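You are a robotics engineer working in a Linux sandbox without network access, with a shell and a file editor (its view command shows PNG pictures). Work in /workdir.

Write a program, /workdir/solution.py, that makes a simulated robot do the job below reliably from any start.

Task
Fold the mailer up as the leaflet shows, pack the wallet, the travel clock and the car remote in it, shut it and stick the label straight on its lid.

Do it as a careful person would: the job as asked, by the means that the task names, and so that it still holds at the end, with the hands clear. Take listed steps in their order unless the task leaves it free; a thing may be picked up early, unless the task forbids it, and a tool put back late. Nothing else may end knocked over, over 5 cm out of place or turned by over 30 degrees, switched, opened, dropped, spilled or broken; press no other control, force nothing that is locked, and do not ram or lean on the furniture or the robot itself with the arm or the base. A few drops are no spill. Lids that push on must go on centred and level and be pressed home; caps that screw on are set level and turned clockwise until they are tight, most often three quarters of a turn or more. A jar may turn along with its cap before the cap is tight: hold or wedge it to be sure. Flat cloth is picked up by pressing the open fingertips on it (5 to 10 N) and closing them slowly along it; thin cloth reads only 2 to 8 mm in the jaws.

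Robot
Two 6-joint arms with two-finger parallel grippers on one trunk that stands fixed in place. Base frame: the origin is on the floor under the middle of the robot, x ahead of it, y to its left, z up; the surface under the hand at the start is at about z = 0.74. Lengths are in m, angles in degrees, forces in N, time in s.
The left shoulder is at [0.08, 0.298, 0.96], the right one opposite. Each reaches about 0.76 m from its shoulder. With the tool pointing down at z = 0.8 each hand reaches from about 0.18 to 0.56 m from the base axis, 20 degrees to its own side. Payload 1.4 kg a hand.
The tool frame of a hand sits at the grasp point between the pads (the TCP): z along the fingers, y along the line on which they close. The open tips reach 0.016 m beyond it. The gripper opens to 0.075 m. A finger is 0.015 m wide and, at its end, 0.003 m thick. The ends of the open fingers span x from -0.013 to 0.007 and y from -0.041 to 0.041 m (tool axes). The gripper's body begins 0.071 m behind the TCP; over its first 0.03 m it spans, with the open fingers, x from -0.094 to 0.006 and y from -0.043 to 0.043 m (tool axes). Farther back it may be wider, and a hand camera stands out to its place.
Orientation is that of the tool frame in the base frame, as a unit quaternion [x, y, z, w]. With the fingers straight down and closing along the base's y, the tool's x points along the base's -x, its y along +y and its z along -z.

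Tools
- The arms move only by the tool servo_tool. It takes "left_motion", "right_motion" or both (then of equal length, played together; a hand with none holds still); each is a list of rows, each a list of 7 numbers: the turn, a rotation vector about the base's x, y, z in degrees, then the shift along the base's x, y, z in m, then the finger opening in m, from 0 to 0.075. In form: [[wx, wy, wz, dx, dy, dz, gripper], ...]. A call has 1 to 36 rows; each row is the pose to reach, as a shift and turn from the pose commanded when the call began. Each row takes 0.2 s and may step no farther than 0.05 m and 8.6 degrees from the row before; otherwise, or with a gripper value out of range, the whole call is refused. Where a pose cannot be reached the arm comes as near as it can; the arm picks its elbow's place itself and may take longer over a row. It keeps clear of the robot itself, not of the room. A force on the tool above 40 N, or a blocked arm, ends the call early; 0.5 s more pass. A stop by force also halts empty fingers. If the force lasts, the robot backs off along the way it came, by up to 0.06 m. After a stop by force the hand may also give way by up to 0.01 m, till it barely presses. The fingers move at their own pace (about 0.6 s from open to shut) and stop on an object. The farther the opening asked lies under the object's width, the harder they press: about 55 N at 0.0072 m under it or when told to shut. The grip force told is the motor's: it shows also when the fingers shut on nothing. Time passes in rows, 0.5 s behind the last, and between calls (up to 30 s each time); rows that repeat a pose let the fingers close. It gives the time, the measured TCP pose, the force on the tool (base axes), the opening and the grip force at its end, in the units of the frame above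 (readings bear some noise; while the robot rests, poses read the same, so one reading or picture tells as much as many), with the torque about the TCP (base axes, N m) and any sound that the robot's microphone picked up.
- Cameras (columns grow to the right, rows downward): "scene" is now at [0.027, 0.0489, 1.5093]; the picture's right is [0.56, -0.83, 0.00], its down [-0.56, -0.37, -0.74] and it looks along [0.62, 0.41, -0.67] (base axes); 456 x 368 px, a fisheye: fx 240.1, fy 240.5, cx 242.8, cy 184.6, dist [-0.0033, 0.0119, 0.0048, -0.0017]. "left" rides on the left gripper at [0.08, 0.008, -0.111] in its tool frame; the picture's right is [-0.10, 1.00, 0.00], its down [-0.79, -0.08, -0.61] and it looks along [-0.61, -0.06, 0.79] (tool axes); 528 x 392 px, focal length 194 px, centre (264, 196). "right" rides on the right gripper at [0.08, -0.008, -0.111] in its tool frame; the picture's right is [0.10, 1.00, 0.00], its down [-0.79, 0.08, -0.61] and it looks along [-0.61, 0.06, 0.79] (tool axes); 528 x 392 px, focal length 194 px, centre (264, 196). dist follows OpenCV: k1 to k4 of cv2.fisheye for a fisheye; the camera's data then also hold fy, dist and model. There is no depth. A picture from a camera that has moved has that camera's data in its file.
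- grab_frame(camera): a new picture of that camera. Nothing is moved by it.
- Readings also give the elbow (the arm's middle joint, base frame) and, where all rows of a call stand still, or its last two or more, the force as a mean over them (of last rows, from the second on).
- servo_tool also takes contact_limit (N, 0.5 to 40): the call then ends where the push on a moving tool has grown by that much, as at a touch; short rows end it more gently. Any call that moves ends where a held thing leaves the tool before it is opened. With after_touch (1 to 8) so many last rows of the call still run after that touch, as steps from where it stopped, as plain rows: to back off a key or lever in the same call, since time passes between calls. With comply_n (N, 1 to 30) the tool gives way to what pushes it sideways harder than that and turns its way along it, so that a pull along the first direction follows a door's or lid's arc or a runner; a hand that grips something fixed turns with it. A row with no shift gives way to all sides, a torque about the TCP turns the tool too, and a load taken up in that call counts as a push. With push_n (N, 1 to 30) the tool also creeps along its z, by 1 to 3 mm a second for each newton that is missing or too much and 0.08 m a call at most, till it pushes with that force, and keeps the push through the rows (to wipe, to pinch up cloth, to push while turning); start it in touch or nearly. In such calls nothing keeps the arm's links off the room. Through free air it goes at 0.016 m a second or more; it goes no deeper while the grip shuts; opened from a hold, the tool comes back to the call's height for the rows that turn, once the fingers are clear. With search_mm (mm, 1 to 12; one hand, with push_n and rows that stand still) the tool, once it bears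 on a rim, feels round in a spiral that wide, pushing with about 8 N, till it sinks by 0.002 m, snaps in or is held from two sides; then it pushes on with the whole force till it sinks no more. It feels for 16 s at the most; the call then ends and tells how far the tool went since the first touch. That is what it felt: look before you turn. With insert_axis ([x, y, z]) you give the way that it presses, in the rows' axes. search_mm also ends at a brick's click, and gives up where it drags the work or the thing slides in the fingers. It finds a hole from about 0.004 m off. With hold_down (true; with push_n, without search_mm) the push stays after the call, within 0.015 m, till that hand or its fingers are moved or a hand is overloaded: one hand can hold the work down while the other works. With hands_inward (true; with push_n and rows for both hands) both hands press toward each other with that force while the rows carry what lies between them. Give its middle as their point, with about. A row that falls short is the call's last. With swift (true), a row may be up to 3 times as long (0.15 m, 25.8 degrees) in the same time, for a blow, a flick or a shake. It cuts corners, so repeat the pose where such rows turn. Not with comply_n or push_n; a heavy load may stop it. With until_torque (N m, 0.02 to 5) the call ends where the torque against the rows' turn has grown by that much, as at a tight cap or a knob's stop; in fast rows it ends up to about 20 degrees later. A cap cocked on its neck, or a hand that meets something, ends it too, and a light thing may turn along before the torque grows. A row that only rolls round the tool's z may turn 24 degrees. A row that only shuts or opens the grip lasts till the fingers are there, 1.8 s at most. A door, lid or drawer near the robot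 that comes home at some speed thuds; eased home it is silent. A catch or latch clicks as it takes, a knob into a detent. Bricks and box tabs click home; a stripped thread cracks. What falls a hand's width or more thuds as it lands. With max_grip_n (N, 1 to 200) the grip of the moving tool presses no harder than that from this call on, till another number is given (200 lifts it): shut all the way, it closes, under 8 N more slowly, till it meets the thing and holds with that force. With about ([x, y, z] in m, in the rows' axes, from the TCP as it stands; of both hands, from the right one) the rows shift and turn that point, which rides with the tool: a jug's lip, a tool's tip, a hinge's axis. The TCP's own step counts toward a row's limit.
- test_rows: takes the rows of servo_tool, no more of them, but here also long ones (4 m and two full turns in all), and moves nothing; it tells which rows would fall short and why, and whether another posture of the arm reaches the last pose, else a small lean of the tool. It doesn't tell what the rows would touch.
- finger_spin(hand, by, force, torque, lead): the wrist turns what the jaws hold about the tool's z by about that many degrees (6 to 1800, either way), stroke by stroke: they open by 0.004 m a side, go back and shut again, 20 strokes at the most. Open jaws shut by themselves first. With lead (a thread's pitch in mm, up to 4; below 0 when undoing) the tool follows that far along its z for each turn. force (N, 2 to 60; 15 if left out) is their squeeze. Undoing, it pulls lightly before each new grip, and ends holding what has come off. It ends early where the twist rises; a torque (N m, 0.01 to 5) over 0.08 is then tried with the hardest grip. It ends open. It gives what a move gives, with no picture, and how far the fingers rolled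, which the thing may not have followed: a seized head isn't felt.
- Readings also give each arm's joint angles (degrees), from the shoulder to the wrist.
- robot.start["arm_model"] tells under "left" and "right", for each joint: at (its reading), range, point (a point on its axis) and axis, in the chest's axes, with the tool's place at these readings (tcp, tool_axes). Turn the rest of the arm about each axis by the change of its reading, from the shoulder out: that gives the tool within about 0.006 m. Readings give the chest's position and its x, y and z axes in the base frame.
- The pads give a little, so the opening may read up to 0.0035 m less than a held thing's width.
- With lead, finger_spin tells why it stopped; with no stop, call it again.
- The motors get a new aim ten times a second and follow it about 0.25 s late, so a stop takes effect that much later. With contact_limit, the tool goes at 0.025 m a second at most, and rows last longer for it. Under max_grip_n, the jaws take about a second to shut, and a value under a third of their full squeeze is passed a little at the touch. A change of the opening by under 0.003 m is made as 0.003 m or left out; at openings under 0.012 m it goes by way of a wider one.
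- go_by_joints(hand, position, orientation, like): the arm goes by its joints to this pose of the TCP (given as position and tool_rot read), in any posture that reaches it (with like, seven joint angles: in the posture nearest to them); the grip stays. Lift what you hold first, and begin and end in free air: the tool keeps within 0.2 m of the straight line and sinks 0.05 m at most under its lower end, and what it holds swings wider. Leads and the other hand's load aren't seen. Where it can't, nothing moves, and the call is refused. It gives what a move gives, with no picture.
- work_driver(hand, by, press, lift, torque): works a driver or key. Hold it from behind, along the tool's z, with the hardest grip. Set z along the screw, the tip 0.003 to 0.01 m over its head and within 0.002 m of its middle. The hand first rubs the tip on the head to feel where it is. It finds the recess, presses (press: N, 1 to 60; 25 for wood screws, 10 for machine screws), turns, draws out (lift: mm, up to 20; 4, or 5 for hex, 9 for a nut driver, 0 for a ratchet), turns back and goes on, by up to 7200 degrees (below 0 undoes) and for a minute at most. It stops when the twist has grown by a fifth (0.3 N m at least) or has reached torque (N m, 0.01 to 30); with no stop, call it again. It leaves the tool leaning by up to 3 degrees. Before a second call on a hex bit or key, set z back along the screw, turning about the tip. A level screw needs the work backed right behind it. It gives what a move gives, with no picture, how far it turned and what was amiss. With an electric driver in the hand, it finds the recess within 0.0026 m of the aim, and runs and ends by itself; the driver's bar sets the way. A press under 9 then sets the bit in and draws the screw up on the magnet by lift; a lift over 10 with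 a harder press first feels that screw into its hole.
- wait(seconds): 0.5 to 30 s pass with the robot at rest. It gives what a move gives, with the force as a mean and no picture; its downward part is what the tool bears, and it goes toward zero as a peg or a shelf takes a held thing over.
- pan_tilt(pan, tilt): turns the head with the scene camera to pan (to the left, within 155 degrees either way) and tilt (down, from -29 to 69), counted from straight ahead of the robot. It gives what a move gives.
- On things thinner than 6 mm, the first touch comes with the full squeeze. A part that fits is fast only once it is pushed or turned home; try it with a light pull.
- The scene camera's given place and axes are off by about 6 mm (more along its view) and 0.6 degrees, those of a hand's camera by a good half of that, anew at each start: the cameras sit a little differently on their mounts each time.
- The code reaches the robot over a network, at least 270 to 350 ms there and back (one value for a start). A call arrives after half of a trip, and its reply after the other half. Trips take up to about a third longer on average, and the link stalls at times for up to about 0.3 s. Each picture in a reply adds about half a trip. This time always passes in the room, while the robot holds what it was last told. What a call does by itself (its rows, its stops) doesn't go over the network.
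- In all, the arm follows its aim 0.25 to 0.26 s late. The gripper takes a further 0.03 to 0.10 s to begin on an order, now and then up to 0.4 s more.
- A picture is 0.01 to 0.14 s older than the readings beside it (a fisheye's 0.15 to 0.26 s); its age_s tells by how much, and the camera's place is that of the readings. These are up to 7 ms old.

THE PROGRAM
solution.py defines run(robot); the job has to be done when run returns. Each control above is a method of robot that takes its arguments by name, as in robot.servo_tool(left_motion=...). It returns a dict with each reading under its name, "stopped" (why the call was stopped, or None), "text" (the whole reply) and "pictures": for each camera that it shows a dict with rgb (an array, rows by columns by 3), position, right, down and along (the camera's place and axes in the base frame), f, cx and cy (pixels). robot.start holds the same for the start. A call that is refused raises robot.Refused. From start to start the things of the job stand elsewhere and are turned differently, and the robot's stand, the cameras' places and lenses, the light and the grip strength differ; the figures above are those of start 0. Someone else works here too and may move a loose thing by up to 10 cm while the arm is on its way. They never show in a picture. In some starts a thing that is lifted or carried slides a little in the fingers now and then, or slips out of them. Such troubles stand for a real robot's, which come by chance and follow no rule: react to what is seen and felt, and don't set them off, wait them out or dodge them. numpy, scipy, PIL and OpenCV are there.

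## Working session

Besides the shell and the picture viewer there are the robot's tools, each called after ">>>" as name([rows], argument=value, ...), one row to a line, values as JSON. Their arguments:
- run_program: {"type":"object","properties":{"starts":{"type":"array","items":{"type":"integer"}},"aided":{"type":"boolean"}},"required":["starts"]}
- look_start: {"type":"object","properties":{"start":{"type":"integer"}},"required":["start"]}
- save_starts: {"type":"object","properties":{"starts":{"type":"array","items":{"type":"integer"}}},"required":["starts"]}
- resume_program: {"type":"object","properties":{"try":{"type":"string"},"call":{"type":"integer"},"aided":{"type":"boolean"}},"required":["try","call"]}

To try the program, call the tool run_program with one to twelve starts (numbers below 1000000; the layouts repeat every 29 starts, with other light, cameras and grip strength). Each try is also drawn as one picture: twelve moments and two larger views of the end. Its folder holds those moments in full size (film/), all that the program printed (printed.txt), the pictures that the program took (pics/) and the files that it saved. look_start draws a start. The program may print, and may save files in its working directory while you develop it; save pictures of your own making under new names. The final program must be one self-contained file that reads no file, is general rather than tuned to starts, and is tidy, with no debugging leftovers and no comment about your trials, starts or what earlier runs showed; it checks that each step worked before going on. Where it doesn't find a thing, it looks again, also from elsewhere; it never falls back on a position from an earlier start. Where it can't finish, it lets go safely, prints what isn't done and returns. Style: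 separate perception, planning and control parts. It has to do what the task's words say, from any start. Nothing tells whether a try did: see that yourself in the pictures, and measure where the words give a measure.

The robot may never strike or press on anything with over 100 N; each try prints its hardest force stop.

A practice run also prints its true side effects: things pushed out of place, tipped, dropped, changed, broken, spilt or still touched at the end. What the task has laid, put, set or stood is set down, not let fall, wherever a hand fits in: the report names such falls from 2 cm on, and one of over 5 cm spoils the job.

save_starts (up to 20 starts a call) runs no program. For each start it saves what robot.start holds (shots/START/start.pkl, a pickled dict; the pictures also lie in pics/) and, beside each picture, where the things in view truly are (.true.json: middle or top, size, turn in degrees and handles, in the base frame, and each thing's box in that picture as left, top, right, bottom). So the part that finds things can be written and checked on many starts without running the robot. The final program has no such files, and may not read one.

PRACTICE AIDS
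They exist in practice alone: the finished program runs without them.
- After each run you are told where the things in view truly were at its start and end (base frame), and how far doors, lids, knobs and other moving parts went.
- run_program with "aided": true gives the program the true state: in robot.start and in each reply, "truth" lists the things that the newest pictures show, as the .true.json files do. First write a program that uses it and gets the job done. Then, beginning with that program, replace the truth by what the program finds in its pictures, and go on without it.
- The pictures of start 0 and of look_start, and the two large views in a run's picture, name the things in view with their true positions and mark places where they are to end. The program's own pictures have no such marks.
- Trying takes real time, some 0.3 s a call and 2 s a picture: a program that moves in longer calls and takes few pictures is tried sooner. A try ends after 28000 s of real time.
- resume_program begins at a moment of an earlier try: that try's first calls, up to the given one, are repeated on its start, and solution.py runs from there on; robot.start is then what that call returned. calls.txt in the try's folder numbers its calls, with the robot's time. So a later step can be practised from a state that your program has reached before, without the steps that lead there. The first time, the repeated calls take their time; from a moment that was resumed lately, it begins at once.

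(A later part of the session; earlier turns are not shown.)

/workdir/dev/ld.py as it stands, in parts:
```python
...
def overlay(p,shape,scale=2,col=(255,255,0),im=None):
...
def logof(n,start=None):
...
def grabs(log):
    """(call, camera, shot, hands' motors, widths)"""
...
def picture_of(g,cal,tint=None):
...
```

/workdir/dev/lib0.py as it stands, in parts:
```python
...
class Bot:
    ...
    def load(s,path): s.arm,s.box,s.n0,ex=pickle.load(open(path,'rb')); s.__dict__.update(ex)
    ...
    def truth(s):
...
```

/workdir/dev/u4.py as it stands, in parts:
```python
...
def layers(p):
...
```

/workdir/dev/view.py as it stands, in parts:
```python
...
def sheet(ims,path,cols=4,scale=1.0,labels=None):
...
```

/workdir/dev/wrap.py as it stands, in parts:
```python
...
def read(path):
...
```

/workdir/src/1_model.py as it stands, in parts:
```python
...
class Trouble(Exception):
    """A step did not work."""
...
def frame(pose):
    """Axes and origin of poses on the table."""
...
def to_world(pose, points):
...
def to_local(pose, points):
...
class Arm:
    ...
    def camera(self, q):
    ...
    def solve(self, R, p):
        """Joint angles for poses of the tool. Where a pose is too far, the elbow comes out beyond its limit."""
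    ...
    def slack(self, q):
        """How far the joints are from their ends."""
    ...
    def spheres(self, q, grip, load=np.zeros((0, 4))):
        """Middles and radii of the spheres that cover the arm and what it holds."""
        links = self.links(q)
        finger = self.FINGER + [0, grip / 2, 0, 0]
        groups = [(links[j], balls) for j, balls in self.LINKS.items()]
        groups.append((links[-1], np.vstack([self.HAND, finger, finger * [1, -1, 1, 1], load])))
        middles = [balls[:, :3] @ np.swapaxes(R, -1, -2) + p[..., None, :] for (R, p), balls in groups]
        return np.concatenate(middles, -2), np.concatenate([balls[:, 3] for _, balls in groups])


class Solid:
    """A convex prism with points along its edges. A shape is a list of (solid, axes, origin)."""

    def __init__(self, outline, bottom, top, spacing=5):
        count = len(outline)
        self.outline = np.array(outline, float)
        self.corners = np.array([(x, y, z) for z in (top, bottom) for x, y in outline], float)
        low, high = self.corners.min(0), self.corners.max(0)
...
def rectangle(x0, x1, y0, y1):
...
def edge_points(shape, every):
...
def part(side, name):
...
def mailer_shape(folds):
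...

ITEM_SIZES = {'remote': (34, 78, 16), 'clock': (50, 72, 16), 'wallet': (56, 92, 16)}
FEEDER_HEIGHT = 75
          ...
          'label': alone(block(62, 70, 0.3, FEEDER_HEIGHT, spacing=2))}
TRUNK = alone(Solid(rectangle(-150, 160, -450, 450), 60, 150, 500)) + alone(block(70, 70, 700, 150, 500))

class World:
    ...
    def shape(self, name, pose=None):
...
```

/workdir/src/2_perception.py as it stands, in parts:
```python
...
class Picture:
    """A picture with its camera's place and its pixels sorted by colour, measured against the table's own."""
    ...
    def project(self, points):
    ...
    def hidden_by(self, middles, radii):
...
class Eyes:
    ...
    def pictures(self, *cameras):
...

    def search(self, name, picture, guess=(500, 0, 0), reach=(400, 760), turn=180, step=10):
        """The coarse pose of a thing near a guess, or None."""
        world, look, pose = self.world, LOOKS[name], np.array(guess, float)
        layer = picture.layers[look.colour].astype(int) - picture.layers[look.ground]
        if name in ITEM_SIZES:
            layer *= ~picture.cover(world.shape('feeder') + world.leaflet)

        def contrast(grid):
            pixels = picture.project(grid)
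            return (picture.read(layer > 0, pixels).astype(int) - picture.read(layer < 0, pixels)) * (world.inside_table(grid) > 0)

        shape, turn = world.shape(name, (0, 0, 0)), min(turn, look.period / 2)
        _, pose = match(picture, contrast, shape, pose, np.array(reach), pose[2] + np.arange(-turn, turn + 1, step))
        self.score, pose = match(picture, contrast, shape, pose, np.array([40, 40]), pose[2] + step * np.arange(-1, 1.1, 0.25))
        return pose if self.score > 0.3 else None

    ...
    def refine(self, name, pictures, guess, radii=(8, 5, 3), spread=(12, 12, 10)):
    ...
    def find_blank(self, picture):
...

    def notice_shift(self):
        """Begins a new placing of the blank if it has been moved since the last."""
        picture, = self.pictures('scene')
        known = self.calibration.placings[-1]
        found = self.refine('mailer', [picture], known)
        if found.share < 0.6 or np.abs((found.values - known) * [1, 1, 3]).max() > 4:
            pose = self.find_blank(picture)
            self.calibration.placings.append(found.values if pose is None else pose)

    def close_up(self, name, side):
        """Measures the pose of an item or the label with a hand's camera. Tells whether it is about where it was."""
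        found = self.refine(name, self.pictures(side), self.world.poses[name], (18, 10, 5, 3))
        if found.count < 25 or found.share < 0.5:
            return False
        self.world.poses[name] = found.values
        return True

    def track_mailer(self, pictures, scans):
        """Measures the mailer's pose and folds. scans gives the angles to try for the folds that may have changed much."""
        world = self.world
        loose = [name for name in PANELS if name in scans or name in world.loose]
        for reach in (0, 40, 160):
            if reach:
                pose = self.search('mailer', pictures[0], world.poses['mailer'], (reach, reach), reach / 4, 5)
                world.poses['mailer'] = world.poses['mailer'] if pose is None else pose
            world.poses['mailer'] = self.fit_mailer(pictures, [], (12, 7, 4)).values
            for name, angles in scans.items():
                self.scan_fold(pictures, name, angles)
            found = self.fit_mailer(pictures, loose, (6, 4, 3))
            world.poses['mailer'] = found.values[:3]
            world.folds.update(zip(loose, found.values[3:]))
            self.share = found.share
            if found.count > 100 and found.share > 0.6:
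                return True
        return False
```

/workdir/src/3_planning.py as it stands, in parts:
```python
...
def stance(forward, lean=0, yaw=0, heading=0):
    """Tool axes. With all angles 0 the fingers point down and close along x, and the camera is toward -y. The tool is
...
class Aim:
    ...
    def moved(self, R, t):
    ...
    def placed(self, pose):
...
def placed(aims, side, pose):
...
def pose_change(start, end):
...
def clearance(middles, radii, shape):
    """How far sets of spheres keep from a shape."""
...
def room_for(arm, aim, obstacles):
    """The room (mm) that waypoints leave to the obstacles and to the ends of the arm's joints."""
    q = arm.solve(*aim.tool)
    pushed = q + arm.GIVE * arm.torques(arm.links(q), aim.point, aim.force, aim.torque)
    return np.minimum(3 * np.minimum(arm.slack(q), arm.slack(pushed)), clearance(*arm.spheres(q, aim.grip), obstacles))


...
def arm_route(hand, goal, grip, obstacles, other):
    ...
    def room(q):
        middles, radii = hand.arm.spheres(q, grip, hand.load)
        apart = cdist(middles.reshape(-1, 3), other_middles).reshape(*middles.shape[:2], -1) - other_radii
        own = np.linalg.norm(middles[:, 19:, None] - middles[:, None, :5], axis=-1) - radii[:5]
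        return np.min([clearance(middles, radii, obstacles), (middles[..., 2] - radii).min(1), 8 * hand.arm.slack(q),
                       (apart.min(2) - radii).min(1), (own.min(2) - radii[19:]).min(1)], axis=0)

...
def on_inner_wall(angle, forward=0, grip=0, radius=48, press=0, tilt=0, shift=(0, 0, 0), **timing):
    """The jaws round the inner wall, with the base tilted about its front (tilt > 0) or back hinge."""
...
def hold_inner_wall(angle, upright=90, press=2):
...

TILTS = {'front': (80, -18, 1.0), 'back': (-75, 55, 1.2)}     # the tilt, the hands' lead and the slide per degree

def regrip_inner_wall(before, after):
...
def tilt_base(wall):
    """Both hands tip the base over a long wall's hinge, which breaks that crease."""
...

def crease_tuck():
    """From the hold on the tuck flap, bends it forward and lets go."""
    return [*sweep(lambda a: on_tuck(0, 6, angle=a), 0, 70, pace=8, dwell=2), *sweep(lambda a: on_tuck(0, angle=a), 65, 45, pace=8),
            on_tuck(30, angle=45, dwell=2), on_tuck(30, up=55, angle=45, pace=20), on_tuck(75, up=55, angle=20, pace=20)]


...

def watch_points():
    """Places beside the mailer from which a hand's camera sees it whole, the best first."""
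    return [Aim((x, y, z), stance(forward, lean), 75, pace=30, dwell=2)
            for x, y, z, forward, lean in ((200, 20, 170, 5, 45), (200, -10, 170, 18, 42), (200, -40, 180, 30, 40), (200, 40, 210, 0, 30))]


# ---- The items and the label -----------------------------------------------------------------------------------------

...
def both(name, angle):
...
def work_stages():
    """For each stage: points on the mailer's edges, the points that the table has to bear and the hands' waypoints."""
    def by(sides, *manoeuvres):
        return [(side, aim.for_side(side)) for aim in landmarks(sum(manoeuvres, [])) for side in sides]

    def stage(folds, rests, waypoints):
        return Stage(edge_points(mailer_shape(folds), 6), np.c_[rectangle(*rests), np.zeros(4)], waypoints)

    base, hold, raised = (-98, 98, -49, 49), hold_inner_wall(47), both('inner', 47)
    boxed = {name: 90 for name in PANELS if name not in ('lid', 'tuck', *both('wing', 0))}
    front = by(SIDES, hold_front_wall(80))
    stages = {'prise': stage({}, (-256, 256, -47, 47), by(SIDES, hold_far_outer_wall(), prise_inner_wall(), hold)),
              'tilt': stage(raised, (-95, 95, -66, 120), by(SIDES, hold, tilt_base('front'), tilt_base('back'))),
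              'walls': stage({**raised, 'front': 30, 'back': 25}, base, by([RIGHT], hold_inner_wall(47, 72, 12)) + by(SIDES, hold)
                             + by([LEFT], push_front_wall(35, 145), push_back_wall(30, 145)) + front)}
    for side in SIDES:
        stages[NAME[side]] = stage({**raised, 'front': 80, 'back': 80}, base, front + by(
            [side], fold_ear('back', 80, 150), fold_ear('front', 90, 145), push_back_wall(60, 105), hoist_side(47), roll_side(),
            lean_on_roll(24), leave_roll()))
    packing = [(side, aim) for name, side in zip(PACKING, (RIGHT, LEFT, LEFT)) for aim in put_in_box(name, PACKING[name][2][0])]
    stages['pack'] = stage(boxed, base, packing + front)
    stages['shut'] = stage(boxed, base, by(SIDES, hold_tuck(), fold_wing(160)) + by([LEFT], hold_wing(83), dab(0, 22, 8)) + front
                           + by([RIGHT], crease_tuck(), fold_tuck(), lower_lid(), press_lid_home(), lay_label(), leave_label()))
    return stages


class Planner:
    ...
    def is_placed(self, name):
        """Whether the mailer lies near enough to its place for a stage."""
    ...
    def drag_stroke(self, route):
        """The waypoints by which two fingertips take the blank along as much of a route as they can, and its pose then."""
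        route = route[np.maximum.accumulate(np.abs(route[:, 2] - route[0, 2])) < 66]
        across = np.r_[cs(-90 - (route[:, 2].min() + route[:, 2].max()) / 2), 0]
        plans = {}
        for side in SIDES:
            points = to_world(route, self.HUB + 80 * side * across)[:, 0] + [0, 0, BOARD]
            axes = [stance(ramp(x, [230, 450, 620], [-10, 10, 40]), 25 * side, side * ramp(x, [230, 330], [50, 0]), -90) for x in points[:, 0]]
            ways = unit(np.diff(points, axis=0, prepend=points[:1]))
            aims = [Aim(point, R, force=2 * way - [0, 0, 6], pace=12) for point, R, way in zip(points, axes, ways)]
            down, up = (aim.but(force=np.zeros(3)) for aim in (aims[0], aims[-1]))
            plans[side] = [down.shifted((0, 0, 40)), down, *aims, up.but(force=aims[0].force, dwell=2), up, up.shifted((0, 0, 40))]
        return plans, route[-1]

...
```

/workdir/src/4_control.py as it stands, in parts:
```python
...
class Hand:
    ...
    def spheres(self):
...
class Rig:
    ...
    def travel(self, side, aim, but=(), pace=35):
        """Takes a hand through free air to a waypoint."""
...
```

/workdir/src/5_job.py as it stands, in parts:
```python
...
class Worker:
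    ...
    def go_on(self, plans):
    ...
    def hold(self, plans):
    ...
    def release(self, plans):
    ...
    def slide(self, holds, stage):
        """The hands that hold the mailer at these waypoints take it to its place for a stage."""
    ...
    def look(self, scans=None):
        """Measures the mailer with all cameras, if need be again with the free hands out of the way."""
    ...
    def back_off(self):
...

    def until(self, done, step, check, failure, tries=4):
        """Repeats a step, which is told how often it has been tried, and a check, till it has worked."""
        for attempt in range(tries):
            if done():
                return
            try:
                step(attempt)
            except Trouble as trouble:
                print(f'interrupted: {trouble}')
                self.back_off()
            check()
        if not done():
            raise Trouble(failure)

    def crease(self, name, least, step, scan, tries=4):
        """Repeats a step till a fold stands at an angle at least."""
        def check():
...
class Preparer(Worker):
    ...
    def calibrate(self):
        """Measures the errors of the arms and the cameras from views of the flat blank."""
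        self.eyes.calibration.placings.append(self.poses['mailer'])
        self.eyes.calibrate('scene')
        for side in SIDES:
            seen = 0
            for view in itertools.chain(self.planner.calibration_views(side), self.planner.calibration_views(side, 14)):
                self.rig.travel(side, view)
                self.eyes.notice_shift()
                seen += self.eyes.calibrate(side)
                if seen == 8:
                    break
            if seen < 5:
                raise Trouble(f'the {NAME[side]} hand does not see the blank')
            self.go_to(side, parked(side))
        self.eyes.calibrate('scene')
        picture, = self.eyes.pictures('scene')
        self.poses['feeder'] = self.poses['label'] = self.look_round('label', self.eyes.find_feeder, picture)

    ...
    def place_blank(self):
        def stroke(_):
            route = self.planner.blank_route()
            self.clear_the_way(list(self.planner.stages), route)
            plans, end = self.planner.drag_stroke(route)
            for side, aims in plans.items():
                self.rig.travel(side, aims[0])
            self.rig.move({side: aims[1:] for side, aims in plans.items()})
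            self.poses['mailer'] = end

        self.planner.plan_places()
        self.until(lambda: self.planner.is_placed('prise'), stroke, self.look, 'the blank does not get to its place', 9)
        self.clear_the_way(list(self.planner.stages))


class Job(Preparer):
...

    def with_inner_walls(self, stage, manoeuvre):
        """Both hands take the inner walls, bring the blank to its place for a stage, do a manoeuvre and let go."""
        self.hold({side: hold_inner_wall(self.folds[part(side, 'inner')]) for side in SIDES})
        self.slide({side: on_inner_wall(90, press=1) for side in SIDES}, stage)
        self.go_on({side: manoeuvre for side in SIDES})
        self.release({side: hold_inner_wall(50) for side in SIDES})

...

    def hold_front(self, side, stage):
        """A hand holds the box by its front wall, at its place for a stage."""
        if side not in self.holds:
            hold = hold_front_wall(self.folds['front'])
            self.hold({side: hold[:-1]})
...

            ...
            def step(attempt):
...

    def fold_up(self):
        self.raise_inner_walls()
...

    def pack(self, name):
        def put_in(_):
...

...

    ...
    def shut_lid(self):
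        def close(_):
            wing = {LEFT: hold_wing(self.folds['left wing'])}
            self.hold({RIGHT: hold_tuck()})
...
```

```bash
cd /workdir; cat >> dev/ld.py <<'E'
import types
_m=types.ModuleType('sol'); _m.__dict__.update(globals()); sys.modules['sol']=_m
def job_of(run,start,k):
    return pickle.load(open(glob.glob(f'/workdir/runs/{int(run):03d}_start{start}/ck{k}.pkl')[0],'rb'))[0]
E
cat > /tmp/a.py <<'E'
exec(open('/workdir/dev/ld.py').read())
job=job_of(97,24,2); cal=job.eyes.calibration
L=logof(97,24); G={g[0]:g for g in grabs(L)}
T={}
ims=[]
for i,n,k,r in L:
    if n=='mark': continue
    for t in r.get('truth',[]): T[t['name']]=t
    if i in (73,77,81):
        g=G[i]; p,_=picture_of(g,cal,job.eyes.tints.get(g[1])); t=T['car remote']; print(t)
        pose=np.array([1000*t['centre'][0]-3,1000*t['centre'][1]-6,t['yaw']-91])
        f=job.eyes.refine('remote',[p],pose,(18,10,5,3)); print(f.values-pose,f.count,f.share)
        im=overlay(p,job.world.shape('remote',f.values),1); ims.append(im)
        ims.append(np.uint8(np.dstack([p.layers['thing'],p.layers['card'],p.layers['table']]))*200)
sheet(ims,'/workdir/v/a.png',2)
E
python /tmp/a.py
```

```text
{'name': 'car remote', 'centre': [0.525, -0.142, 0.748], 'size': [0.078, 0.034, 0.016], 'yaw': 52.0, 'tilt': 0, 'foot_top_z': [0.74, 0.756]}
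[-0.2  -1.22  1.4 ] 37 0.44047619047619047
{'name': 'car remote', 'centre': [0.525, -0.142, 0.748], 'size': [0.078, 0.034, 0.016], 'yaw': 52.0, 'tilt': 0, 'foot_top_z': [0.74, 0.756]}
[-1.42 -0.79  0.39] 37 0.44047619047619047
{'name': 'car remote', 'centre': [0.525, -0.142, 0.748], 'size': [0.078, 0.034, 0.016], 'yaw': 52.0, 'tilt': 0, 'foot_top_z': [0.74, 0.756]}
[-0.26 -1.52  1.7 ] 45 0.5357142857142857
```

View /workdir/v/a.png

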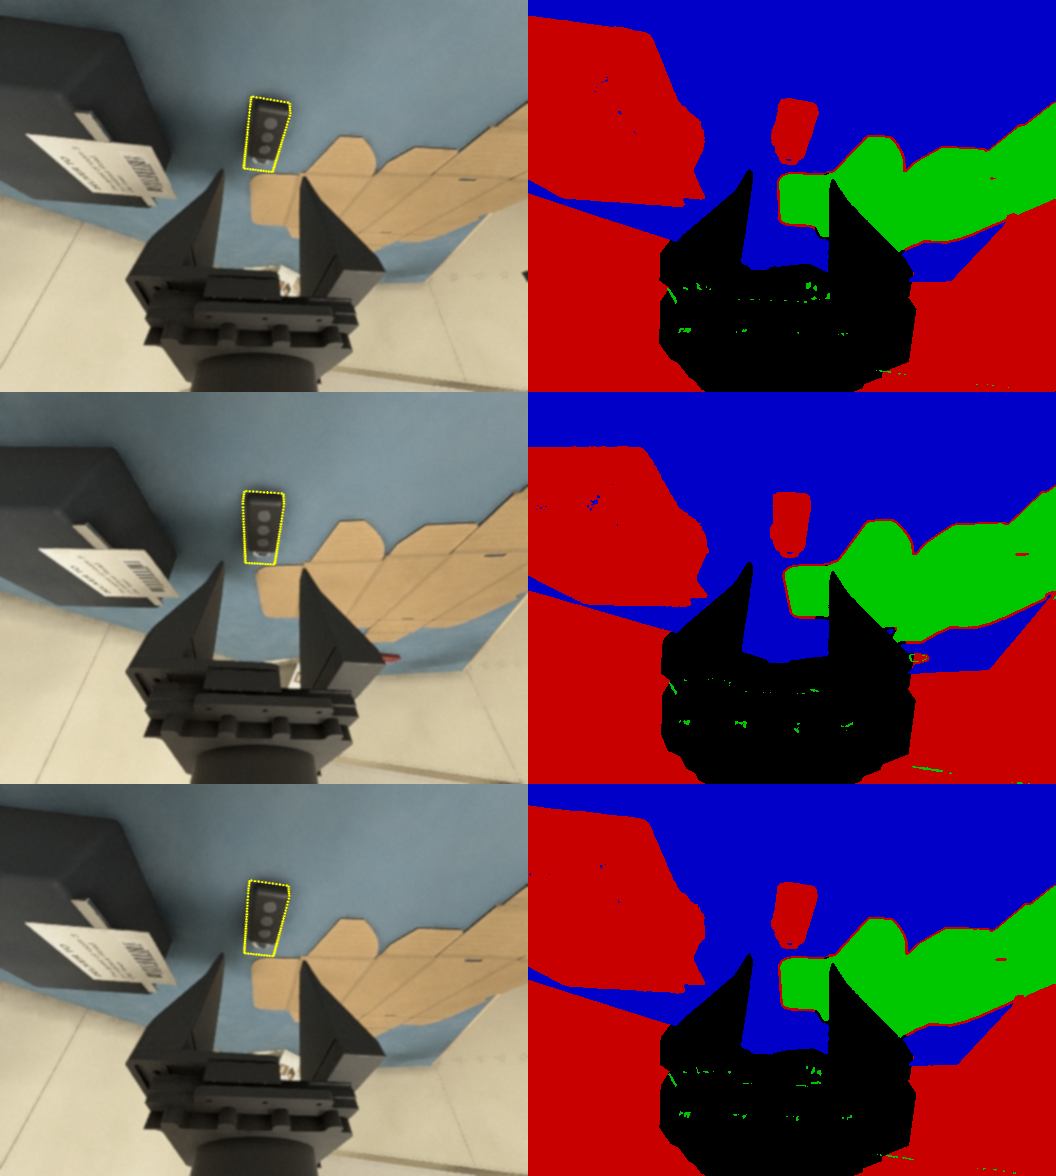

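```bash
cd /workdir; cat > /tmp/a.py <<'E'
exec(open('/workdir/dev/ld.py').read())
P=pickle.load(open('/workdir/runs/098_start11/probe.pkl','rb'))
A=Arm(LEFT)
extra=[([31.5,-5.6,142.6,51,53.8,-6],'body real'),([-78.6,-42.7,152,51.6,-34,17],'body real'),([-92.6,-30.5,133.7,70.5,-31.7,-11.8],'body real'),([45,-5,138,60,49,31],'body'),([-2,-19,144,43,47,23],'body'),([33,-43,150,29,36,-8],'body')]
B=[];O=[]
for q,t in P+[(np.array(a,float),b) for a,b in extra]:
    M,r=A.spheres(q,75)
    if clearance(M,r,TRUNK[:1])<11: continue
    own=(np.linalg.norm(M[19:,None]-M[None,:5],axis=-1)-r[:5]-r[19:,None]).min(); sh=(np.linalg.norm(M[19:]-[60,300,210],axis=-1)-r[19:]).min()
    (B if 'body' in t else O).append((own,sh))
print(np.round(B)); O=np.array(O); print(O[np.argsort(O[:,1])[:10]].round())
# watch views
shot=dict(f=194.,cx=264,cy=196,rgb=np.full((392,528,3),100,np.uint8))
A=Arm(RIGHT); pose=USUAL_PLACE
S=[{'front':35,'back':28,**both('inner',47)},{'front':80,'back':80,**both('inner',47)},{**{n:90 for n in PANELS if n not in ('lid','tuck','left wing','right wing')}}]
pts=[to_world(pose,edge_points(mailer_shape(f),3)) for f in S]
obs=TRUNK+sum((moved(mailer_shape(f),*frame(pose)) for f in S),[])
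res=[]
for x,y,z,fw,lean,yaw in itertools.product((170,210,250),(-40,0,40),(110,150,190),(0,15,30),(35,45,55,65),(-90,-60,60,90)):
    aim=Aim((x,y,z),stance(fw,lean,yaw),75).placed(pose); room=room_for(A,aim,obs)
    if room<25: continue
    q=A.solve(*aim.tool); p=Picture.__new__(Picture); p.axes,p.origin=A.camera(q); p.focal=np.array([194.,194]); p.fisheye=None; p.centre=np.array([263.5,195.5]); p.rgb=shot['rgb']
    seen=~p.hidden_by(*A.spheres(q,75)); v=[p.read(seen,p.project(a))[to_local(pose,a)[:,0]>-140].mean() for a in pts]
    res.append((np.mean(v),x,y,z,fw,lean,yaw,round(float(room)),np.round(v,2),to_local(pose,p.origin).round()))
res.sort(key=lambda r:-r[0])
for r in res[:12]: print(r)
print()
for r in [r for r in res if r[-1][2]<215][:10]: print(r)
E
python /tmp/a.py
```

```text
[[ -8.  61.]
 [ 18.  40.]
 [  2.  78.]
 [-11.  77.]
 [ -1.  55.]
 [ 24.  61.]
 [ 27.  66.]]
[[15. 66.]
 [35. 68.]
 [22. 70.]
 [38. 72.]
 [22. 73.]
 [ 6. 76.]
 [43. 79.]
 [23. 81.]
 [ 8. 83.]
 [50. 83.]]
(np.float64(1.0), 210, 40, 110, 15, 65, 60, 51, array([1., 1., 1.]), array([356.,  11.,  89.]))
(np.float64(1.0), 210, 40, 110, 30, 65, 60, 51, array([1., 1., 1.]), array([356.,  18.,  82.]))
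(np.float64(1.0), 250, 0, 110, 15, 65, 60, 58, array([1., 1., 1.]), array([396., -29.,  89.]))
(np.float64(1.0), 250, 0, 110, 30, 55, 60, 53, array([1., 1., 1.]), array([396., -35., 105.]))
(np.float64(1.0), 250, 0, 150, 30, 55, 60, 68, array([1., 1., 1.]), array([396., -35., 145.]))
(np.float64(1.0), 250, 0, 150, 30, 65, 60, 59, array([1., 1., 1.]), array([396., -22., 122.]))
(np.float64(1.0), 250, 0, 190, 30, 45, 60, 69, array([1., 1., 1.]), array([392., -48., 206.]))
(np.float64(1.0), 250, 40, 110, 30, 65, 60, 55, array([1., 1., 1.]), array([396.,  18.,  82.]))
(np.float64(1.0), 250, 40, 150, 0, 55, 90, 54, array([1., 1., 1.]), array([400.,  48., 157.]))
(np.float64(1.0), 250, 40, 150, 30, 55, 60, 67, array([1., 1., 1.]), array([396.,   5., 145.]))
(np.float64(1.0), 250, 40, 150, 30, 65, 60, 59, array([1., 1., 1.]), array([396.,  18., 122.]))
(np.float64(1.0), 250, 40, 190, 0, 45, 90, 50, array([1., 1., 1.]), array([396.,  48., 223.]))

(np.float64(1.0), 210, 40, 110, 15, 65, 60, 51, array([1., 1., 1.]), array([356.,  11.,  89.]))
(np.float64(1.0), 210, 40, 110, 30, 65, 60, 51, array([1., 1., 1.]), array([356.,  18.,  82.]))
(np.float64(1.0), 250, 0, 110, 15, 65, 60, 58, array([1., 1., 1.]), array([396., -29.,  89.]))
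(np.float64(1.0), 250, 0, 110, 30, 55, 60, 53, array([1., 1., 1.]), array([396., -35., 105.]))
(np.float64(1.0), 250, 0, 150, 30, 55, 60, 68, array([1., 1., 1.]), array([396., -35., 145.]))
(np.float64(1.0), 250, 0, 150, 30, 65, 60, 59, array([1., 1., 1.]), array([396., -22., 122.]))
(np.float64(1.0), 250, 0, 190, 30, 45, 60, 69, array([1., 1., 1.]), array([392., -48., 206.]))
(np.float64(1.0), 250, 40, 110, 30, 65, 60, 55, array([1., 1., 1.]), array([396.,  18.,  82.]))
(np.float64(1.0), 250, 40, 150, 0, 55, 90, 54, array([1., 1., 1.]), array([400.,  48., 157.]))
(np.float64(1.0), 250, 40, 150, 30, 55, 60, 67, array([1., 1., 1.]), array([396.,   5., 145.]))
```

```bash
cd /workdir; python - <<'E'
s=open('/tmp/a.py').read()
s=s.replace("itertools.product((170,210,250),(-40,0,40),(110,150,190),(0,15,30),(35,45,55,65),(-90,-60,60,90))","itertools.product((130,170,210),(-40,0,40),(130,160,190),(0,15,30),(25,35,45,55),(45,60,75,90))")
s=s[:s.index('res.sort')]+'''
res=[r for r in res if r[0]>0.97]; res.sort(key=lambda r:np.linalg.norm(r[-1]))
for r in res[:10]: print(r[1:],np.linalg.norm(r[-1]).round())
print()
for r in [r for r in res if r[-1][2]>195][:10]: print(r[1:],np.linalg.norm(r[-1]).round())
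'''
exec(s[s.index('exec('):s.index('P=pickle')]+s[s.index('# watch'):])
E
```

```text
(210, 0, 130, 30, 55, 45, 66, array([0.99, 1.  , 1.  ]), array([350., -55., 123.])) 375.0
(210, 40, 130, 30, 55, 60, 64, array([1., 1., 1.]), array([356.,   5., 125.])) 377.0
(210, 0, 130, 30, 45, 45, 69, array([0.98, 1.  , 0.94]), array([344., -67., 144.])) 379.0
(210, 0, 130, 30, 55, 60, 68, array([1.  , 0.98, 1.  ]), array([356., -35., 125.])) 379.0
(210, 40, 130, 15, 55, 60, 63, array([0.98, 1.  , 1.  ]), array([356.,   5., 134.])) 380.0
(210, 0, 130, 15, 55, 60, 66, array([0.98, 0.99, 1.  ]), array([356., -35., 134.])) 382.0
(210, -40, 130, 30, 55, 45, 66, array([1.  , 0.97, 0.99]), array([350., -95., 123.])) 383.0
(210, 40, 130, 30, 55, 75, 61, array([1.  , 0.99, 0.99]), array([360.,  25., 130.])) 384.0
(210, 0, 130, 30, 45, 60, 69, array([0.99, 0.99, 0.96]), array([352., -48., 146.])) 384.0
(210, 0, 130, 15, 55, 75, 65, array([1.  , 0.91, 1.  ]), array([360., -15., 134.])) 384.0

(210, 40, 190, 30, 55, 90, 69, array([1.  , 0.98, 1.  ]), array([360.,  43., 200.])) 414.0
(210, 40, 190, 30, 45, 75, 69, array([1., 1., 1.]), array([356.,  12., 213.])) 415.0
(210, 0, 190, 30, 35, 60, 69, array([0.99, 1.  , 1.  ]), array([343., -60., 227.])) 416.0
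(210, 0, 190, 30, 45, 75, 69, array([0.99, 0.96, 1.  ]), array([356., -28., 213.])) 416.0
(210, 40, 190, 15, 45, 75, 67, array([0.99, 0.99, 1.  ]), array([356.,  19., 219.])) 418.0
(210, 0, 190, 15, 45, 75, 69, array([0.99, 0.97, 1.  ]), array([356., -21., 219.])) 418.0
(210, -40, 190, 30, 35, 45, 68, array([0.98, 1.  , 0.99]), array([ 334., -118.,  224.])) 419.0
(210, 0, 190, 0, 45, 75, 66, array([0.98, 0.94, 1.  ]), array([356., -13., 224.])) 421.0
(210, -40, 190, 15, 45, 45, 69, array([0.93, 0.99, 1.  ]), array([ 344., -101.,  221.])) 421.0
(210, 0, 190, 15, 35, 60, 69, array([0.93, 1.  , 1.  ]), array([343., -48., 241.])) 422.0
```

```bash
cd /workdir; cat > dev/ed.py <<'E'
def sub(f,a,b,n=1):
    p=[x for x in __import__('glob').glob('/workdir/src/%s*.py'%f)][0]; s=open(p).read()
    assert s.count(a)==n,(f,a[:60],s.count(a)); open(p,'w').write(s.replace(a,b))
def between(f,a,b,new):
    p=[x for x in __import__('glob').glob('/workdir/src/%s*.py'%f)][0]; s=open(p).read()
    assert s.count(a)==1,(f,a[:60],s.count(a)); i=s.index(a); j=s.index(b,i+1) if b else len(s); open(p,'w').write(s[:i]+new+s[j:])
E
python - <<'E'
exec(open('/workdir/dev/ed.py').read())
sub(1,'''        return np.concatenate(middles, -2), np.concatenate([balls[:, 3] for _, balls in groups])
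''','''        return np.concatenate(middles, -2), np.concatenate([balls[:, 3] for _, balls in groups])

    def own_room(self, middles, radii):
        """How far the hand keeps from its own upper arm and shoulder, given the arm's spheres."""
        upper, first = len(self.LINKS[1]), sum(map(len, self.LINKS.values()))
        hand = middles[..., first:, :]
        to_upper = (np.linalg.norm(hand[..., None, :] - middles[..., None, :upper, :], axis=-1) - radii[:upper]).min(-1)
        to_shoulder = np.linalg.norm(hand - self.base + [0, 0, 10], axis=-1) - 64
        return (np.minimum(to_upper, to_shoulder) - radii[first:] - 4).min(-1)
''')
sub(1,'rectangle(-150, 160, -450, 450), 60, 150, 500','rectangle(-150, 164, -450, 450), 55, 152, 500')
sub(3,'''    return np.minimum(3 * np.minimum(arm.slack(q), arm.slack(pushed)), clearance(*arm.spheres(q, aim.grip), obstacles))''',
'''    spheres = arm.spheres(q, aim.grip)
    return np.min([3 * arm.slack(q), 3 * arm.slack(pushed), clearance(*spheres, obstacles), arm.own_room(*spheres)], axis=0)''')
sub(3,'''        own = np.linalg.norm(middles[:, 19:, None] - middles[:, None, :5], axis=-1) - radii[:5]
''','')
sub(3,"(own.min(2) - radii[19:]).min(1)]","hand.arm.own_room(middles, radii)]")
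between(3,'def watch_points','# ---- The items','''def watch_points():
    """Places beside the mailer from which a hand's camera sees it whole, the best first."""
    return [Aim(point, stance(*angles), 75, pace=30, dwell=2)
            for point, angles in (((200, 15, 165), (18, 45, 62)), ((210, -40, 190), (30, 35, 45)), ((180, 30, 210), (10, 30, 80)))]


''')
sub(3,'force=2 * way - [0, 0, 6]','force=3.5 * way - [0, 0, 6]')
between(2,'    def notice_shift','    def track_mailer','''    def notice_shift(self):
        """Begins a new placing of the blank if it has been moved since the last."""
        picture, = self.pictures('scene')
        known = self.calibration.placings[-1]
        found = self.refine('mailer', [picture], known)
        pose = found.values if found.share > 0.6 else self.find_blank(picture)
        if pose is not None and np.linalg.norm(pose_change(known, pose) * [1, 1, 3]) > 8:
            self.calibration.placings.append(pose)

    def close_up(self, name, side):
        """Measures the pose of an item or the label with a hand's camera. Tells whether it is about where it was."""
        picture, = self.pictures(side)
        pose = self.search(name, picture, self.world.poses[name], (24, 24), 15, 5, 0.5)
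        if pose is not None:
            self.world.poses[name] = self.refine(name, [picture], pose, (7, 4, 3), (5, 5, 5)).values
        return pose is not None

''')
sub(2,"reach=(400, 760), turn=180, step=10):","reach=(400, 760), turn=180, step=10, least=0.3):")
sub(2,"self.score > 0.3","self.score > least")
sub(5,'''                self.rig.travel(side, view)
                self.eyes.notice_shift()
''','''                if not self.attempt(self.rig.travel, side, view):
                    continue
                self.eyes.notice_shift()
''')
between(5,'    def until(','    def crease','''    def attempt(self, step, *arguments):
        """Does a step, and gets the hands free if it is interrupted. Tells whether it ran through."""
        try:
            step(*arguments)
            return True
        except Trouble as trouble:
            print(f'Interrupted: {trouble}.')
            self.back_off()
            return False

    def until(self, done, step, check, failure, tries=4):
        """Repeats a step, which is told how often it has been tried, and a check, till it has worked."""
        for count in range(tries):
            if done():
                return
            self.attempt(step, count)
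            check()
        if not done():
            raise Trouble(failure)

''')
sub(5,"'the blank does not get to its place', 9)","'the blank does not get to its place', 12)")
between(5,'    def with_inner_walls','    def hold_front(','''    def take_inner_walls(self, stage):
        """Both hands hold the blank by the upright inner walls, at its place for a stage."""
        self.go_on({side: [on_inner_wall(90, press=2)] for side in self.holds})
        self.hold({side: hold_inner_wall(self.folds[part(side, 'inner')]) for side in SIDES if side not in self.holds})
        self.slide({side: on_inner_wall(90, press=1) for side in SIDES}, stage)

    def anchor_blank(self):
        """The right hand alone goes on holding the blank down, which would otherwise rock back on its lid."""
        self.go_on({RIGHT: [on_inner_wall(ANCHORED, press=2), on_inner_wall(ANCHORED, press=12, dwell=1)]})
        self.release({LEFT: hold_inner_wall(50)})
        self.folds['right inner'] = ANCHORED

    def raise_long_walls(self):
        def tilt(wall):
            lead = TILTS[wall][1]
            self.take_inner_walls('tilt')
            for side in SIDES:
                self.go_on({side: regrip_inner_wall(0, lead)})
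            self.go_on({side: tilt_base(wall) for side in SIDES})
            for side in SIDES:
                self.go_on({side: regrip_inner_wall(lead, 0)})
            self.anchor_blank()

        def move(_):
            self.take_inner_walls('walls')
            self.anchor_blank()

        def push(wall, count):
            if RIGHT not in self.holds:
                self.hold({RIGHT: hold_inner_wall(self.folds['right inner'], ANCHORED, 12)})
                self.look()
            self.do({LEFT: {'front': push_front_wall, 'back': push_back_wall}[wall](self.folds[wall], 145 + 4 * count)})

        for wall in TILTS:
            self.crease(wall, 20, lambda _: tilt(wall), range(0, 60, 4))
        self.until(lambda: self.planner.is_placed('walls'), move, self.look, 'the blank does not get to its place')
        self.world.loose.add('lid')
        for wall in TILTS:
            self.crease(wall, 72, partial(push, wall), range(20, 104, 4))
        if RIGHT in self.holds:
            self.release({RIGHT: hold_inner_wall(50, ANCHORED, 12)})
            self.look({'right inner': range(30, 80, 4)})

''')
sub(3,"TILTS = {'front'","ANCHORED = 72                                                 # the inner wall's angle as it holds the blank down\nTILTS = {'front'")
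sub(3,'hold_inner_wall(47, 72, 12)','hold_inner_wall(47, ANCHORED, 12)')
between(5,'    def fold_up','    def pack(','')
E
cat > /tmp/a.py <<'E'
exec(open('/workdir/dev/ld.py').read())
job=job_of(97,24,2); cal=job.eyes.calibration
L=logof(97,24); G={g[0]:g for g in grabs(L)}
for i in (73,77,81):
  for off in ((0,0,0),(10,-10,5),(40,40,0),(-30,-45,0)):
    g=G[i]; p,_=picture_of(g,cal,job.eyes.tints.get(g[1])); pose=np.array([525-3-2.5,-142-6.7-3,52-91.])
    job.poses['remote']=pose+off; job.eyes.pictures=lambda *a:[p]; ok=job.eyes.close_up('remote',RIGHT); print(i,off,ok,round(job.eyes.score,2),job.poses['remote']-pose)
E
python /tmp/a.py; cat dev/mock.py | head -60; time python dev/mock.py 11 24
```

```text
73 (0, 0, 0) True 0.71 [-5.26 -7.67  2.02]
73 (10, -10, 5) True 0.71 [-4.72 -7.63 -1.05]
73 (40, 40, 0) True 0.68 [-5.05 -7.47  2.53]
73 (-30, -45, 0) True 0.72 [-5.1  -7.61  2.58]
77 (0, 0, 0) True 0.68 [-6.91 -7.2   0.29]
77 (10, -10, 5) True 0.71 [-6.58 -6.7   0.14]
77 (40, 40, 0) True 0.68 [-8.36 -8.9   0.4 ]
77 (-30, -45, 0) True 0.68 [1.03 2.9  0.61]
81 (0, 0, 0) True 0.72 [-4.96 -8.55 -1.74]
81 (10, -10, 5) True 0.7 [-5.32 -8.01  1.52]
81 (40, 40, 0) True 0.69 [-5.53 -8.23  1.57]
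81 (-30, -45, 0) True 0.71 [-5.45 -8.12  2.1 ]
from ld import *
from u5 import world_of
import traceback,os
def surveyed(s):
    w=world_of(s); f=f'/workdir/dev/worlds/{s}.pkl'
    if os.path.exists(f):
        w.table,lf=pickle.load(open(f,'rb')); w.leaflet=[(Solid(o,0,270,50),R,t) for o,R,t in lf]
    else: w.leaflet=[]
    return w
class Fake:
    class Refused(Exception): pass
    def __init__(s,st):
        s.start={k:v for k,v in st.items() if k!='pictures'}; s.H={k:Hand(k) for k in SIDES}; s.t=0; s.job=None; s.n=0; s.worst={}
        for h in s.H.values(): h.read(st); h.g=75; h.obj=0
    def reply(s):
        r={'stopped':None}
        for k,h in s.H.items():
            R,p=h.pose; q=h.nominal.solve(R,p); r[h.name+'_tool_rot']=Rotation.from_matrix(R).as_quat(); r[h.name+'_position']=(p+TABLE_TOP)/1000
            r[h.name+'_joint angles']=np.insert(q*[k,1,1,1,k,k]+[0,0,0,0,90,0],2,0); r[h.name+'_width']=max(h.g,h.obj)/1000
        s.n+=1; return r
    def note(s,key,v):
        key=(s.stage,key); s.worst[key]=min(s.worst.get(key,1e9),v)
    def servo_tool(s,**k):
        n=len(next(iter(k.values()))); s.t+=0.2*n+0.9; B={}
        for side,h in s.H.items():
            m=np.array(k.get(h.name+'_motion',[[0]*6+[h.g/1000]]*n)); R=rotation(m[:,:3])@h.pose[0]; p=h.pose[1]+1000*m[:,3:6]
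            q=h.nominal.solve(R,p); a=s.job.hands[side].arm; s.note('slack',h.nominal.slack(q).min()); qq=a.from_motors(q)
            B[side]=[a.spheres(x,1000*g) for x,g in zip(qq,m[:,6])]; h.pose=R[-1],p[-1]; h.g=1000*m[-1,6]
            if h.name+'_motion' in k and 'label' in s.job.poses:
                M=np.array([b[0] for b in B[side]]); [s.note(f'F{i}{h.name[0]}',clearance(M,B[side][0][1],[o]).min()) for i,o in enumerate(s.job.world.furniture())]
        s.note('arms',min((cdist(a[0],b[0])-a[1][:,None]-b[1]).min() for a,b in zip(B[1],B[-1])))
        return s.reply()
    def go_by_joints(s,**k): s.t+=1; return s.reply()
    def pan_tilt(s,**k): s.t+=1; return s.reply()
    def wait(s,**k): s.t+=1; return s.reply()
EXPECT={'inner':47,'ear':85,'wing':84,'outer':35,'lid':90}
def dry(start,upto=99):
    r=Fake(load(start)); r.stage='init'; job=r.job=Job(r); w=surveyed(start); job.world.table=w.table; job.world.leaflet=w.leaflet; job.poses.update(w.poses); E=job.eyes; ev=[]
    job.survey=job.park; E.calibrate=lambda c:True; E.notice_shift=lambda:0; E.pictures=lambda *c:[None]*len(c); E.find_feeder=lambda p:job.poses['label']; E.find_item=lambda n,p:job.poses[n]
    def close_up(n,side):
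        if n!='label': r.H[side].obj=ITEM_SIZES[n][0]
        return True
    E.close_up=close_up
    carry=job.carry
    def c2(n,side,aims): carry(n,side,aims); r.H[side].obj=0; ev.append(f'{n[:3]}>{aims[1].point[:2].round()}')
    job.carry=c2
    for fn in ('raking','drag_stroke'):
        def mk(f,fn):
            def g(*a): ev.append(fn[:4]); return f(*a)
            return g
        setattr(job.planner,fn,mk(getattr(job.planner,fn),fn))
    def track(p,scans):
        r.t+=1.5
        for n in scans: job.folds[n]=EXPECT.get(n.split()[-1]) or (35 if job.folds[n]<20 else 82)
        return True
    E.track_mailer=track
    go=job.go_on
    def g2(pl):
        go(pl)
        if any(len(a)==1 and a[0].grip==0 and a[0].force[2]<-20 for a in pl.values()): job.rig.clicks+=1
11 9/0 99/2 164/7 243/0 436/1 572/1 702/1 741/6 776/1 812/1 908/1 983/0 1061/2 calls 231 clo>[401. 373.] rem>[ 601. -199.] drag rem>[417.  17.] clo>[417.  83.] wal>[410.  49.]
    {'prise': (395, 35, -82), 'tilt': (395, 35, -82), 'walls': (410, -5, -82), 'right': (410, 55, -90), 'left': (410, 55, -90), 'pack': (425, 35, -90), 'shut': (425, -5, -90)} {'shut the lid:arms': 2, 'stick the labe:F7r': -5}
24 8/0 91/1 156/4 236/0 401/1 531/1 662/1 697/1 739/8 775/6 846/0 921/0 998/2 calls 213 raki rem>[ 500. -297.] drag rem>[417.  -3.] clo>[417.  63.] wal>[410.  29.]
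    {'pack': (425, 35, -90), 'shut': (425, 35, -90)} {'shut the lid:arms': 2, 'stick the labe:F7r': -4}
real	0m48.863s
user	0m48.264s
sys	0m0.459s
```

```bash
cd /workdir; cat > /tmp/a.py <<'E'
exec(open('/workdir/dev/ld.py').read())
job=job_of(97,24,2); cal=job.eyes.calibration
L=logof(97,24); G={g[0]:g for g in grabs(L)}
ims=[]
for i in (73,77):
    g=G[i]; p,_=picture_of(g,cal,job.eyes.tints.get(g[1])); pose=np.array([517.2,-151.7,52-91.])
    s=job.eyes.search('remote',p,pose,(24,24),15,5); f=job.eyes.refine('remote',[p],s,(7,4,3),(5,5,5)); print(s-pose,f.values-pose,f.count)
    for ps in (pose,s,f.values):
        ims.append(overlay(p,job.world.shape('remote',ps),4)[4*80:4*190,4*225:4*310])
    ims.append(cv2.resize(np.uint8(np.dstack([p.layers['dark'],p.layers['pale'],p.layers['table']]))*200,None,fx=4,fy=4)[4*80:4*190,4*225:4*310])
sheet(ims,'/workdir/v/a.png',4,0.8)
E
python /tmp/a.py
```

```text
[ 0.  -7.6 -2.5] [-2.92 -8.1  -0.83] 31
[-3.8 -7.6 -5. ] [-4.66 -7.15  0.36] 29
```

View /workdir/v/a.png

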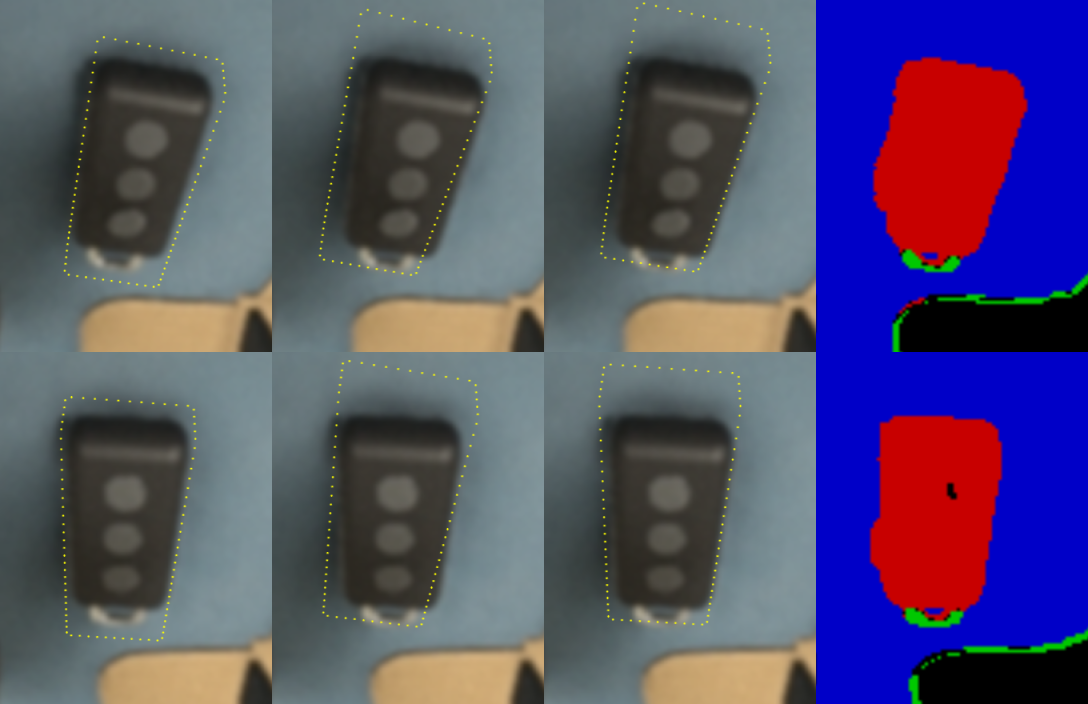

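```bash
cd /workdir; cat > /tmp/a.py <<'E'
exec(open('/workdir/dev/ld.py').read())
import collections
S=collections.defaultdict(set)
for s in range(29):
    for n,t in truth(s).items():
        if n in('wallet','travel clock','car remote','label'): S[n].add(tuple(t['size']))
print(S)
ims=[]
for st in (24,11,6,18):
  L=logof(97,st); G={g[0]:g for g in grabs(L)}
  job=job_of(97,st,2 if st==24 else 1)
  if st!=24: continue
  cal=job.eyes.calibration; T={}
  best=collections.defaultdict(list)
  for i,n,k,r in L:
    if n=='mark': continue
    for t in r.get('truth',[]): T[t['name']]=t
    if i in G and G[i][1]!='scene' and i<130:
        for name,tn in (('wallet','wallet'),('clock','travel clock'),('remote','car remote')):
            t=T[tn]; pose=np.array([1000*t['centre'][0],1000*t['centre'][1],t['yaw']-90])
            p,_=picture_of(G[i],cal,job.eyes.tints.get(G[i][1])); u=p.project(np.array([[*pose[:2],8]]))[0]
            if 40<u[0]<490 and 30<u[1]<350 and p.layers['thing'][int(u[1]),int(u[0])]: best[name].append((np.linalg.norm(p.origin-[*pose[:2],0]),i,pose,p))
  for name,b in best.items():
    b.sort(key=lambda x:x[0])
    for d,i,pose,p in b[:3]:
        s=job.eyes.search(name,p,pose,(24,24),15,5)
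        if s is None: continue
        w,l,h=ITEM_SIZES[name]; base=SHAPES[name][0][0]
        u=p.project(np.array([[*s[:2],8]]))[0].astype(int); im=overlay(p,job.world.shape(name,s),4); im=np.pad(im,((200,200),(200,200),(0,0)))
        ims.append(im[4*u[1]+40:4*u[1]+360,4*u[0]+40:4*u[0]+360]); print(name,i,round(d),s-pose)
sheet(ims,'/workdir/v/a.png',3,1)
E
python /tmp/a.py
```

```text
defaultdict(<class 'set'>, {'wallet': {(0.092, 0.056, 0.016)}, 'travel clock': {(0.072, 0.05, 0.016)}, 'car remote': {(0.078, 0.034, 0.016)}, 'label': {(0.062, 0.07, 0.0)}})
clock 129 323 [ 0.   -7.74 -3.75]
clock 107 323 [  0.   -11.61  -3.75]
clock 118 325 [ 3.87 -7.75 -3.75]
wallet 36 566 [ 3.86 -3.86 -1.25]
wallet 32 705 [ 3.87 -3.87 -3.75]
wallet 14 785 [  7.77   3.88 -20.  ]
remote 81 216 [ -7.6 -15.2  -5. ]
remote 77 216 [-11.4  -15.2   -3.75]
remote 73 218 [-11.4  -19.01  -5.  ]
```

View /workdir/v/a.png

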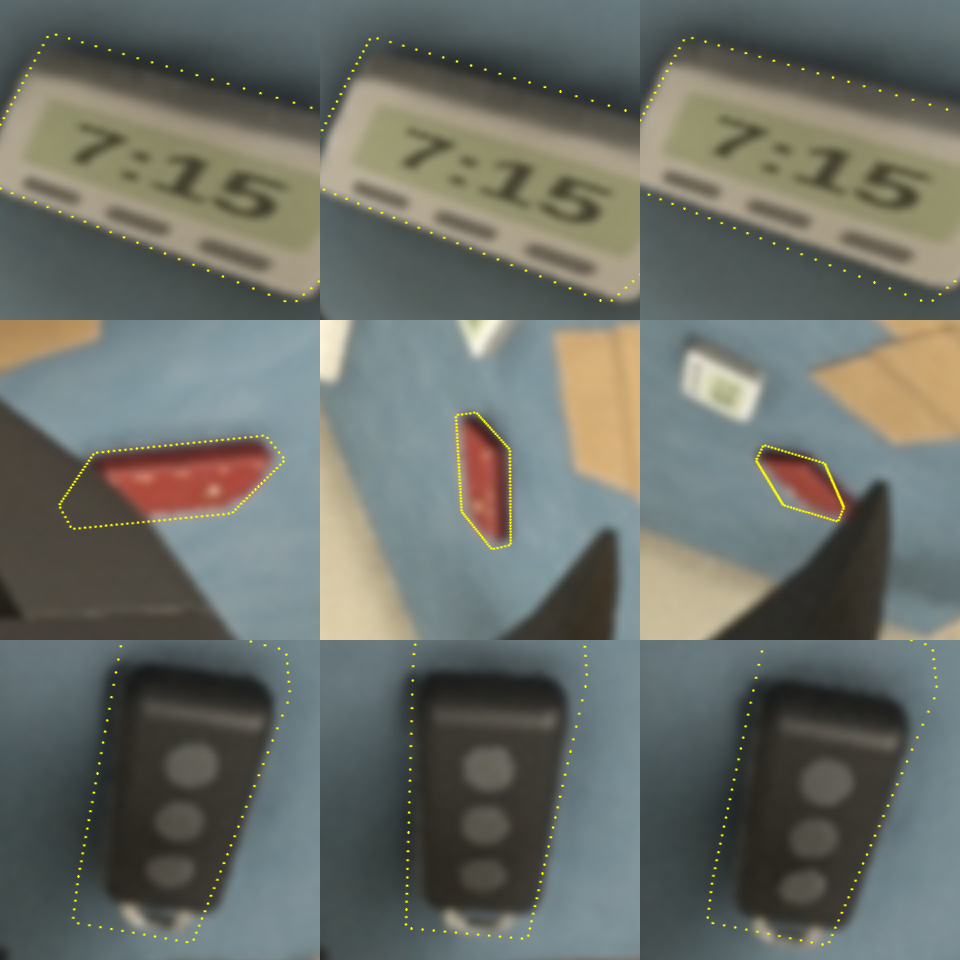

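```bash
cd /workdir; python - <<'E'
exec(open('/workdir/dev/ed.py').read())
sub(1,"'remote': (34, 78, 16)","'remote': (34, 68, 16)")
E
cat > /tmp/a.py <<'E'
exec(open('/workdir/dev/ld.py').read())
job=job_of(97,24,2); cal=job.eyes.calibration
ims=[]
for st in (24,11,6,18):
  L=logof(97,st); G=grabs(L); tints={}
  R={}
  for g in G[::2]:
    p,_=picture_of(g,cal,tints.get(g[1])); tints[g[1]]=p.tint
    log=np.log(p.rgb+5); red=log[...,0]-log[...,1]-p.tint[1]; warm=log[...,0]-log[...,2]-p.tint[0]; m=cv2.erode(np.uint8(p.layers['card']),np.ones((9,9)))>0
    R.setdefault(g[1],[]).append(np.c_[red[m],warm[m]])
    if st==24 and g[0] in(107,118,129): ims+= [np.uint8(p.rgb),np.uint8(np.dstack([p.layers['thing'],p.layers['card'],p.layers['pale']]))*200]
  for c,v in R.items(): print(st,c,np.percentile(np.vstack(v),[1,5,50,99],axis=0).T.round(2).tolist())
L=logof(97,24); G={g[0]:g for g in grabs(L)}
p,_=picture_of(G[107],cal,job.eyes.tints[G[107][1]]); 
sheet([np.uint8(p.rgb),np.uint8(np.dstack([p.layers['thing'],p.layers['card'],p.layers['pale']]))*200],'/workdir/v/a.png',2,0.8)
log=np.log(p.rgb+5); red=log[...,0]-log[...,1]-p.tint[1]; warm=log[...,0]-log[...,2]-p.tint[0]
m=(red<0.22)&(warm>0.5); print(m.sum(),np.percentile(red[m],[5,50,95]),np.percentile(warm[m],[5,50,95]))
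E
python /tmp/a.py
```

```text
24 scene [[0.29, 0.31, 0.36, 0.4], [0.61, 0.66, 0.8, 0.93]]
24 1 [[0.32, 0.32, 0.33, 0.38], [0.69, 0.7, 0.73, 0.84]]
24 -1 [[0.32, 0.33, 0.34, 0.41], [0.7, 0.71, 0.74, 0.94]]
11 scene [[0.3, 0.31, 0.36, 0.38], [0.62, 0.67, 0.78, 0.89]]
6 scene [[0.29, 0.31, 0.36, 0.39], [0.6, 0.65, 0.8, 0.93]]
18 scene [[0.3, 0.31, 0.37, 0.4], [0.61, 0.66, 0.81, 0.94]]
18 -1 [[0.3, 0.35, 0.37, 0.41], [0.65, 0.76, 0.81, 0.92]]
124 [0.15 0.18 0.22] [0.5  0.51 0.56]
```

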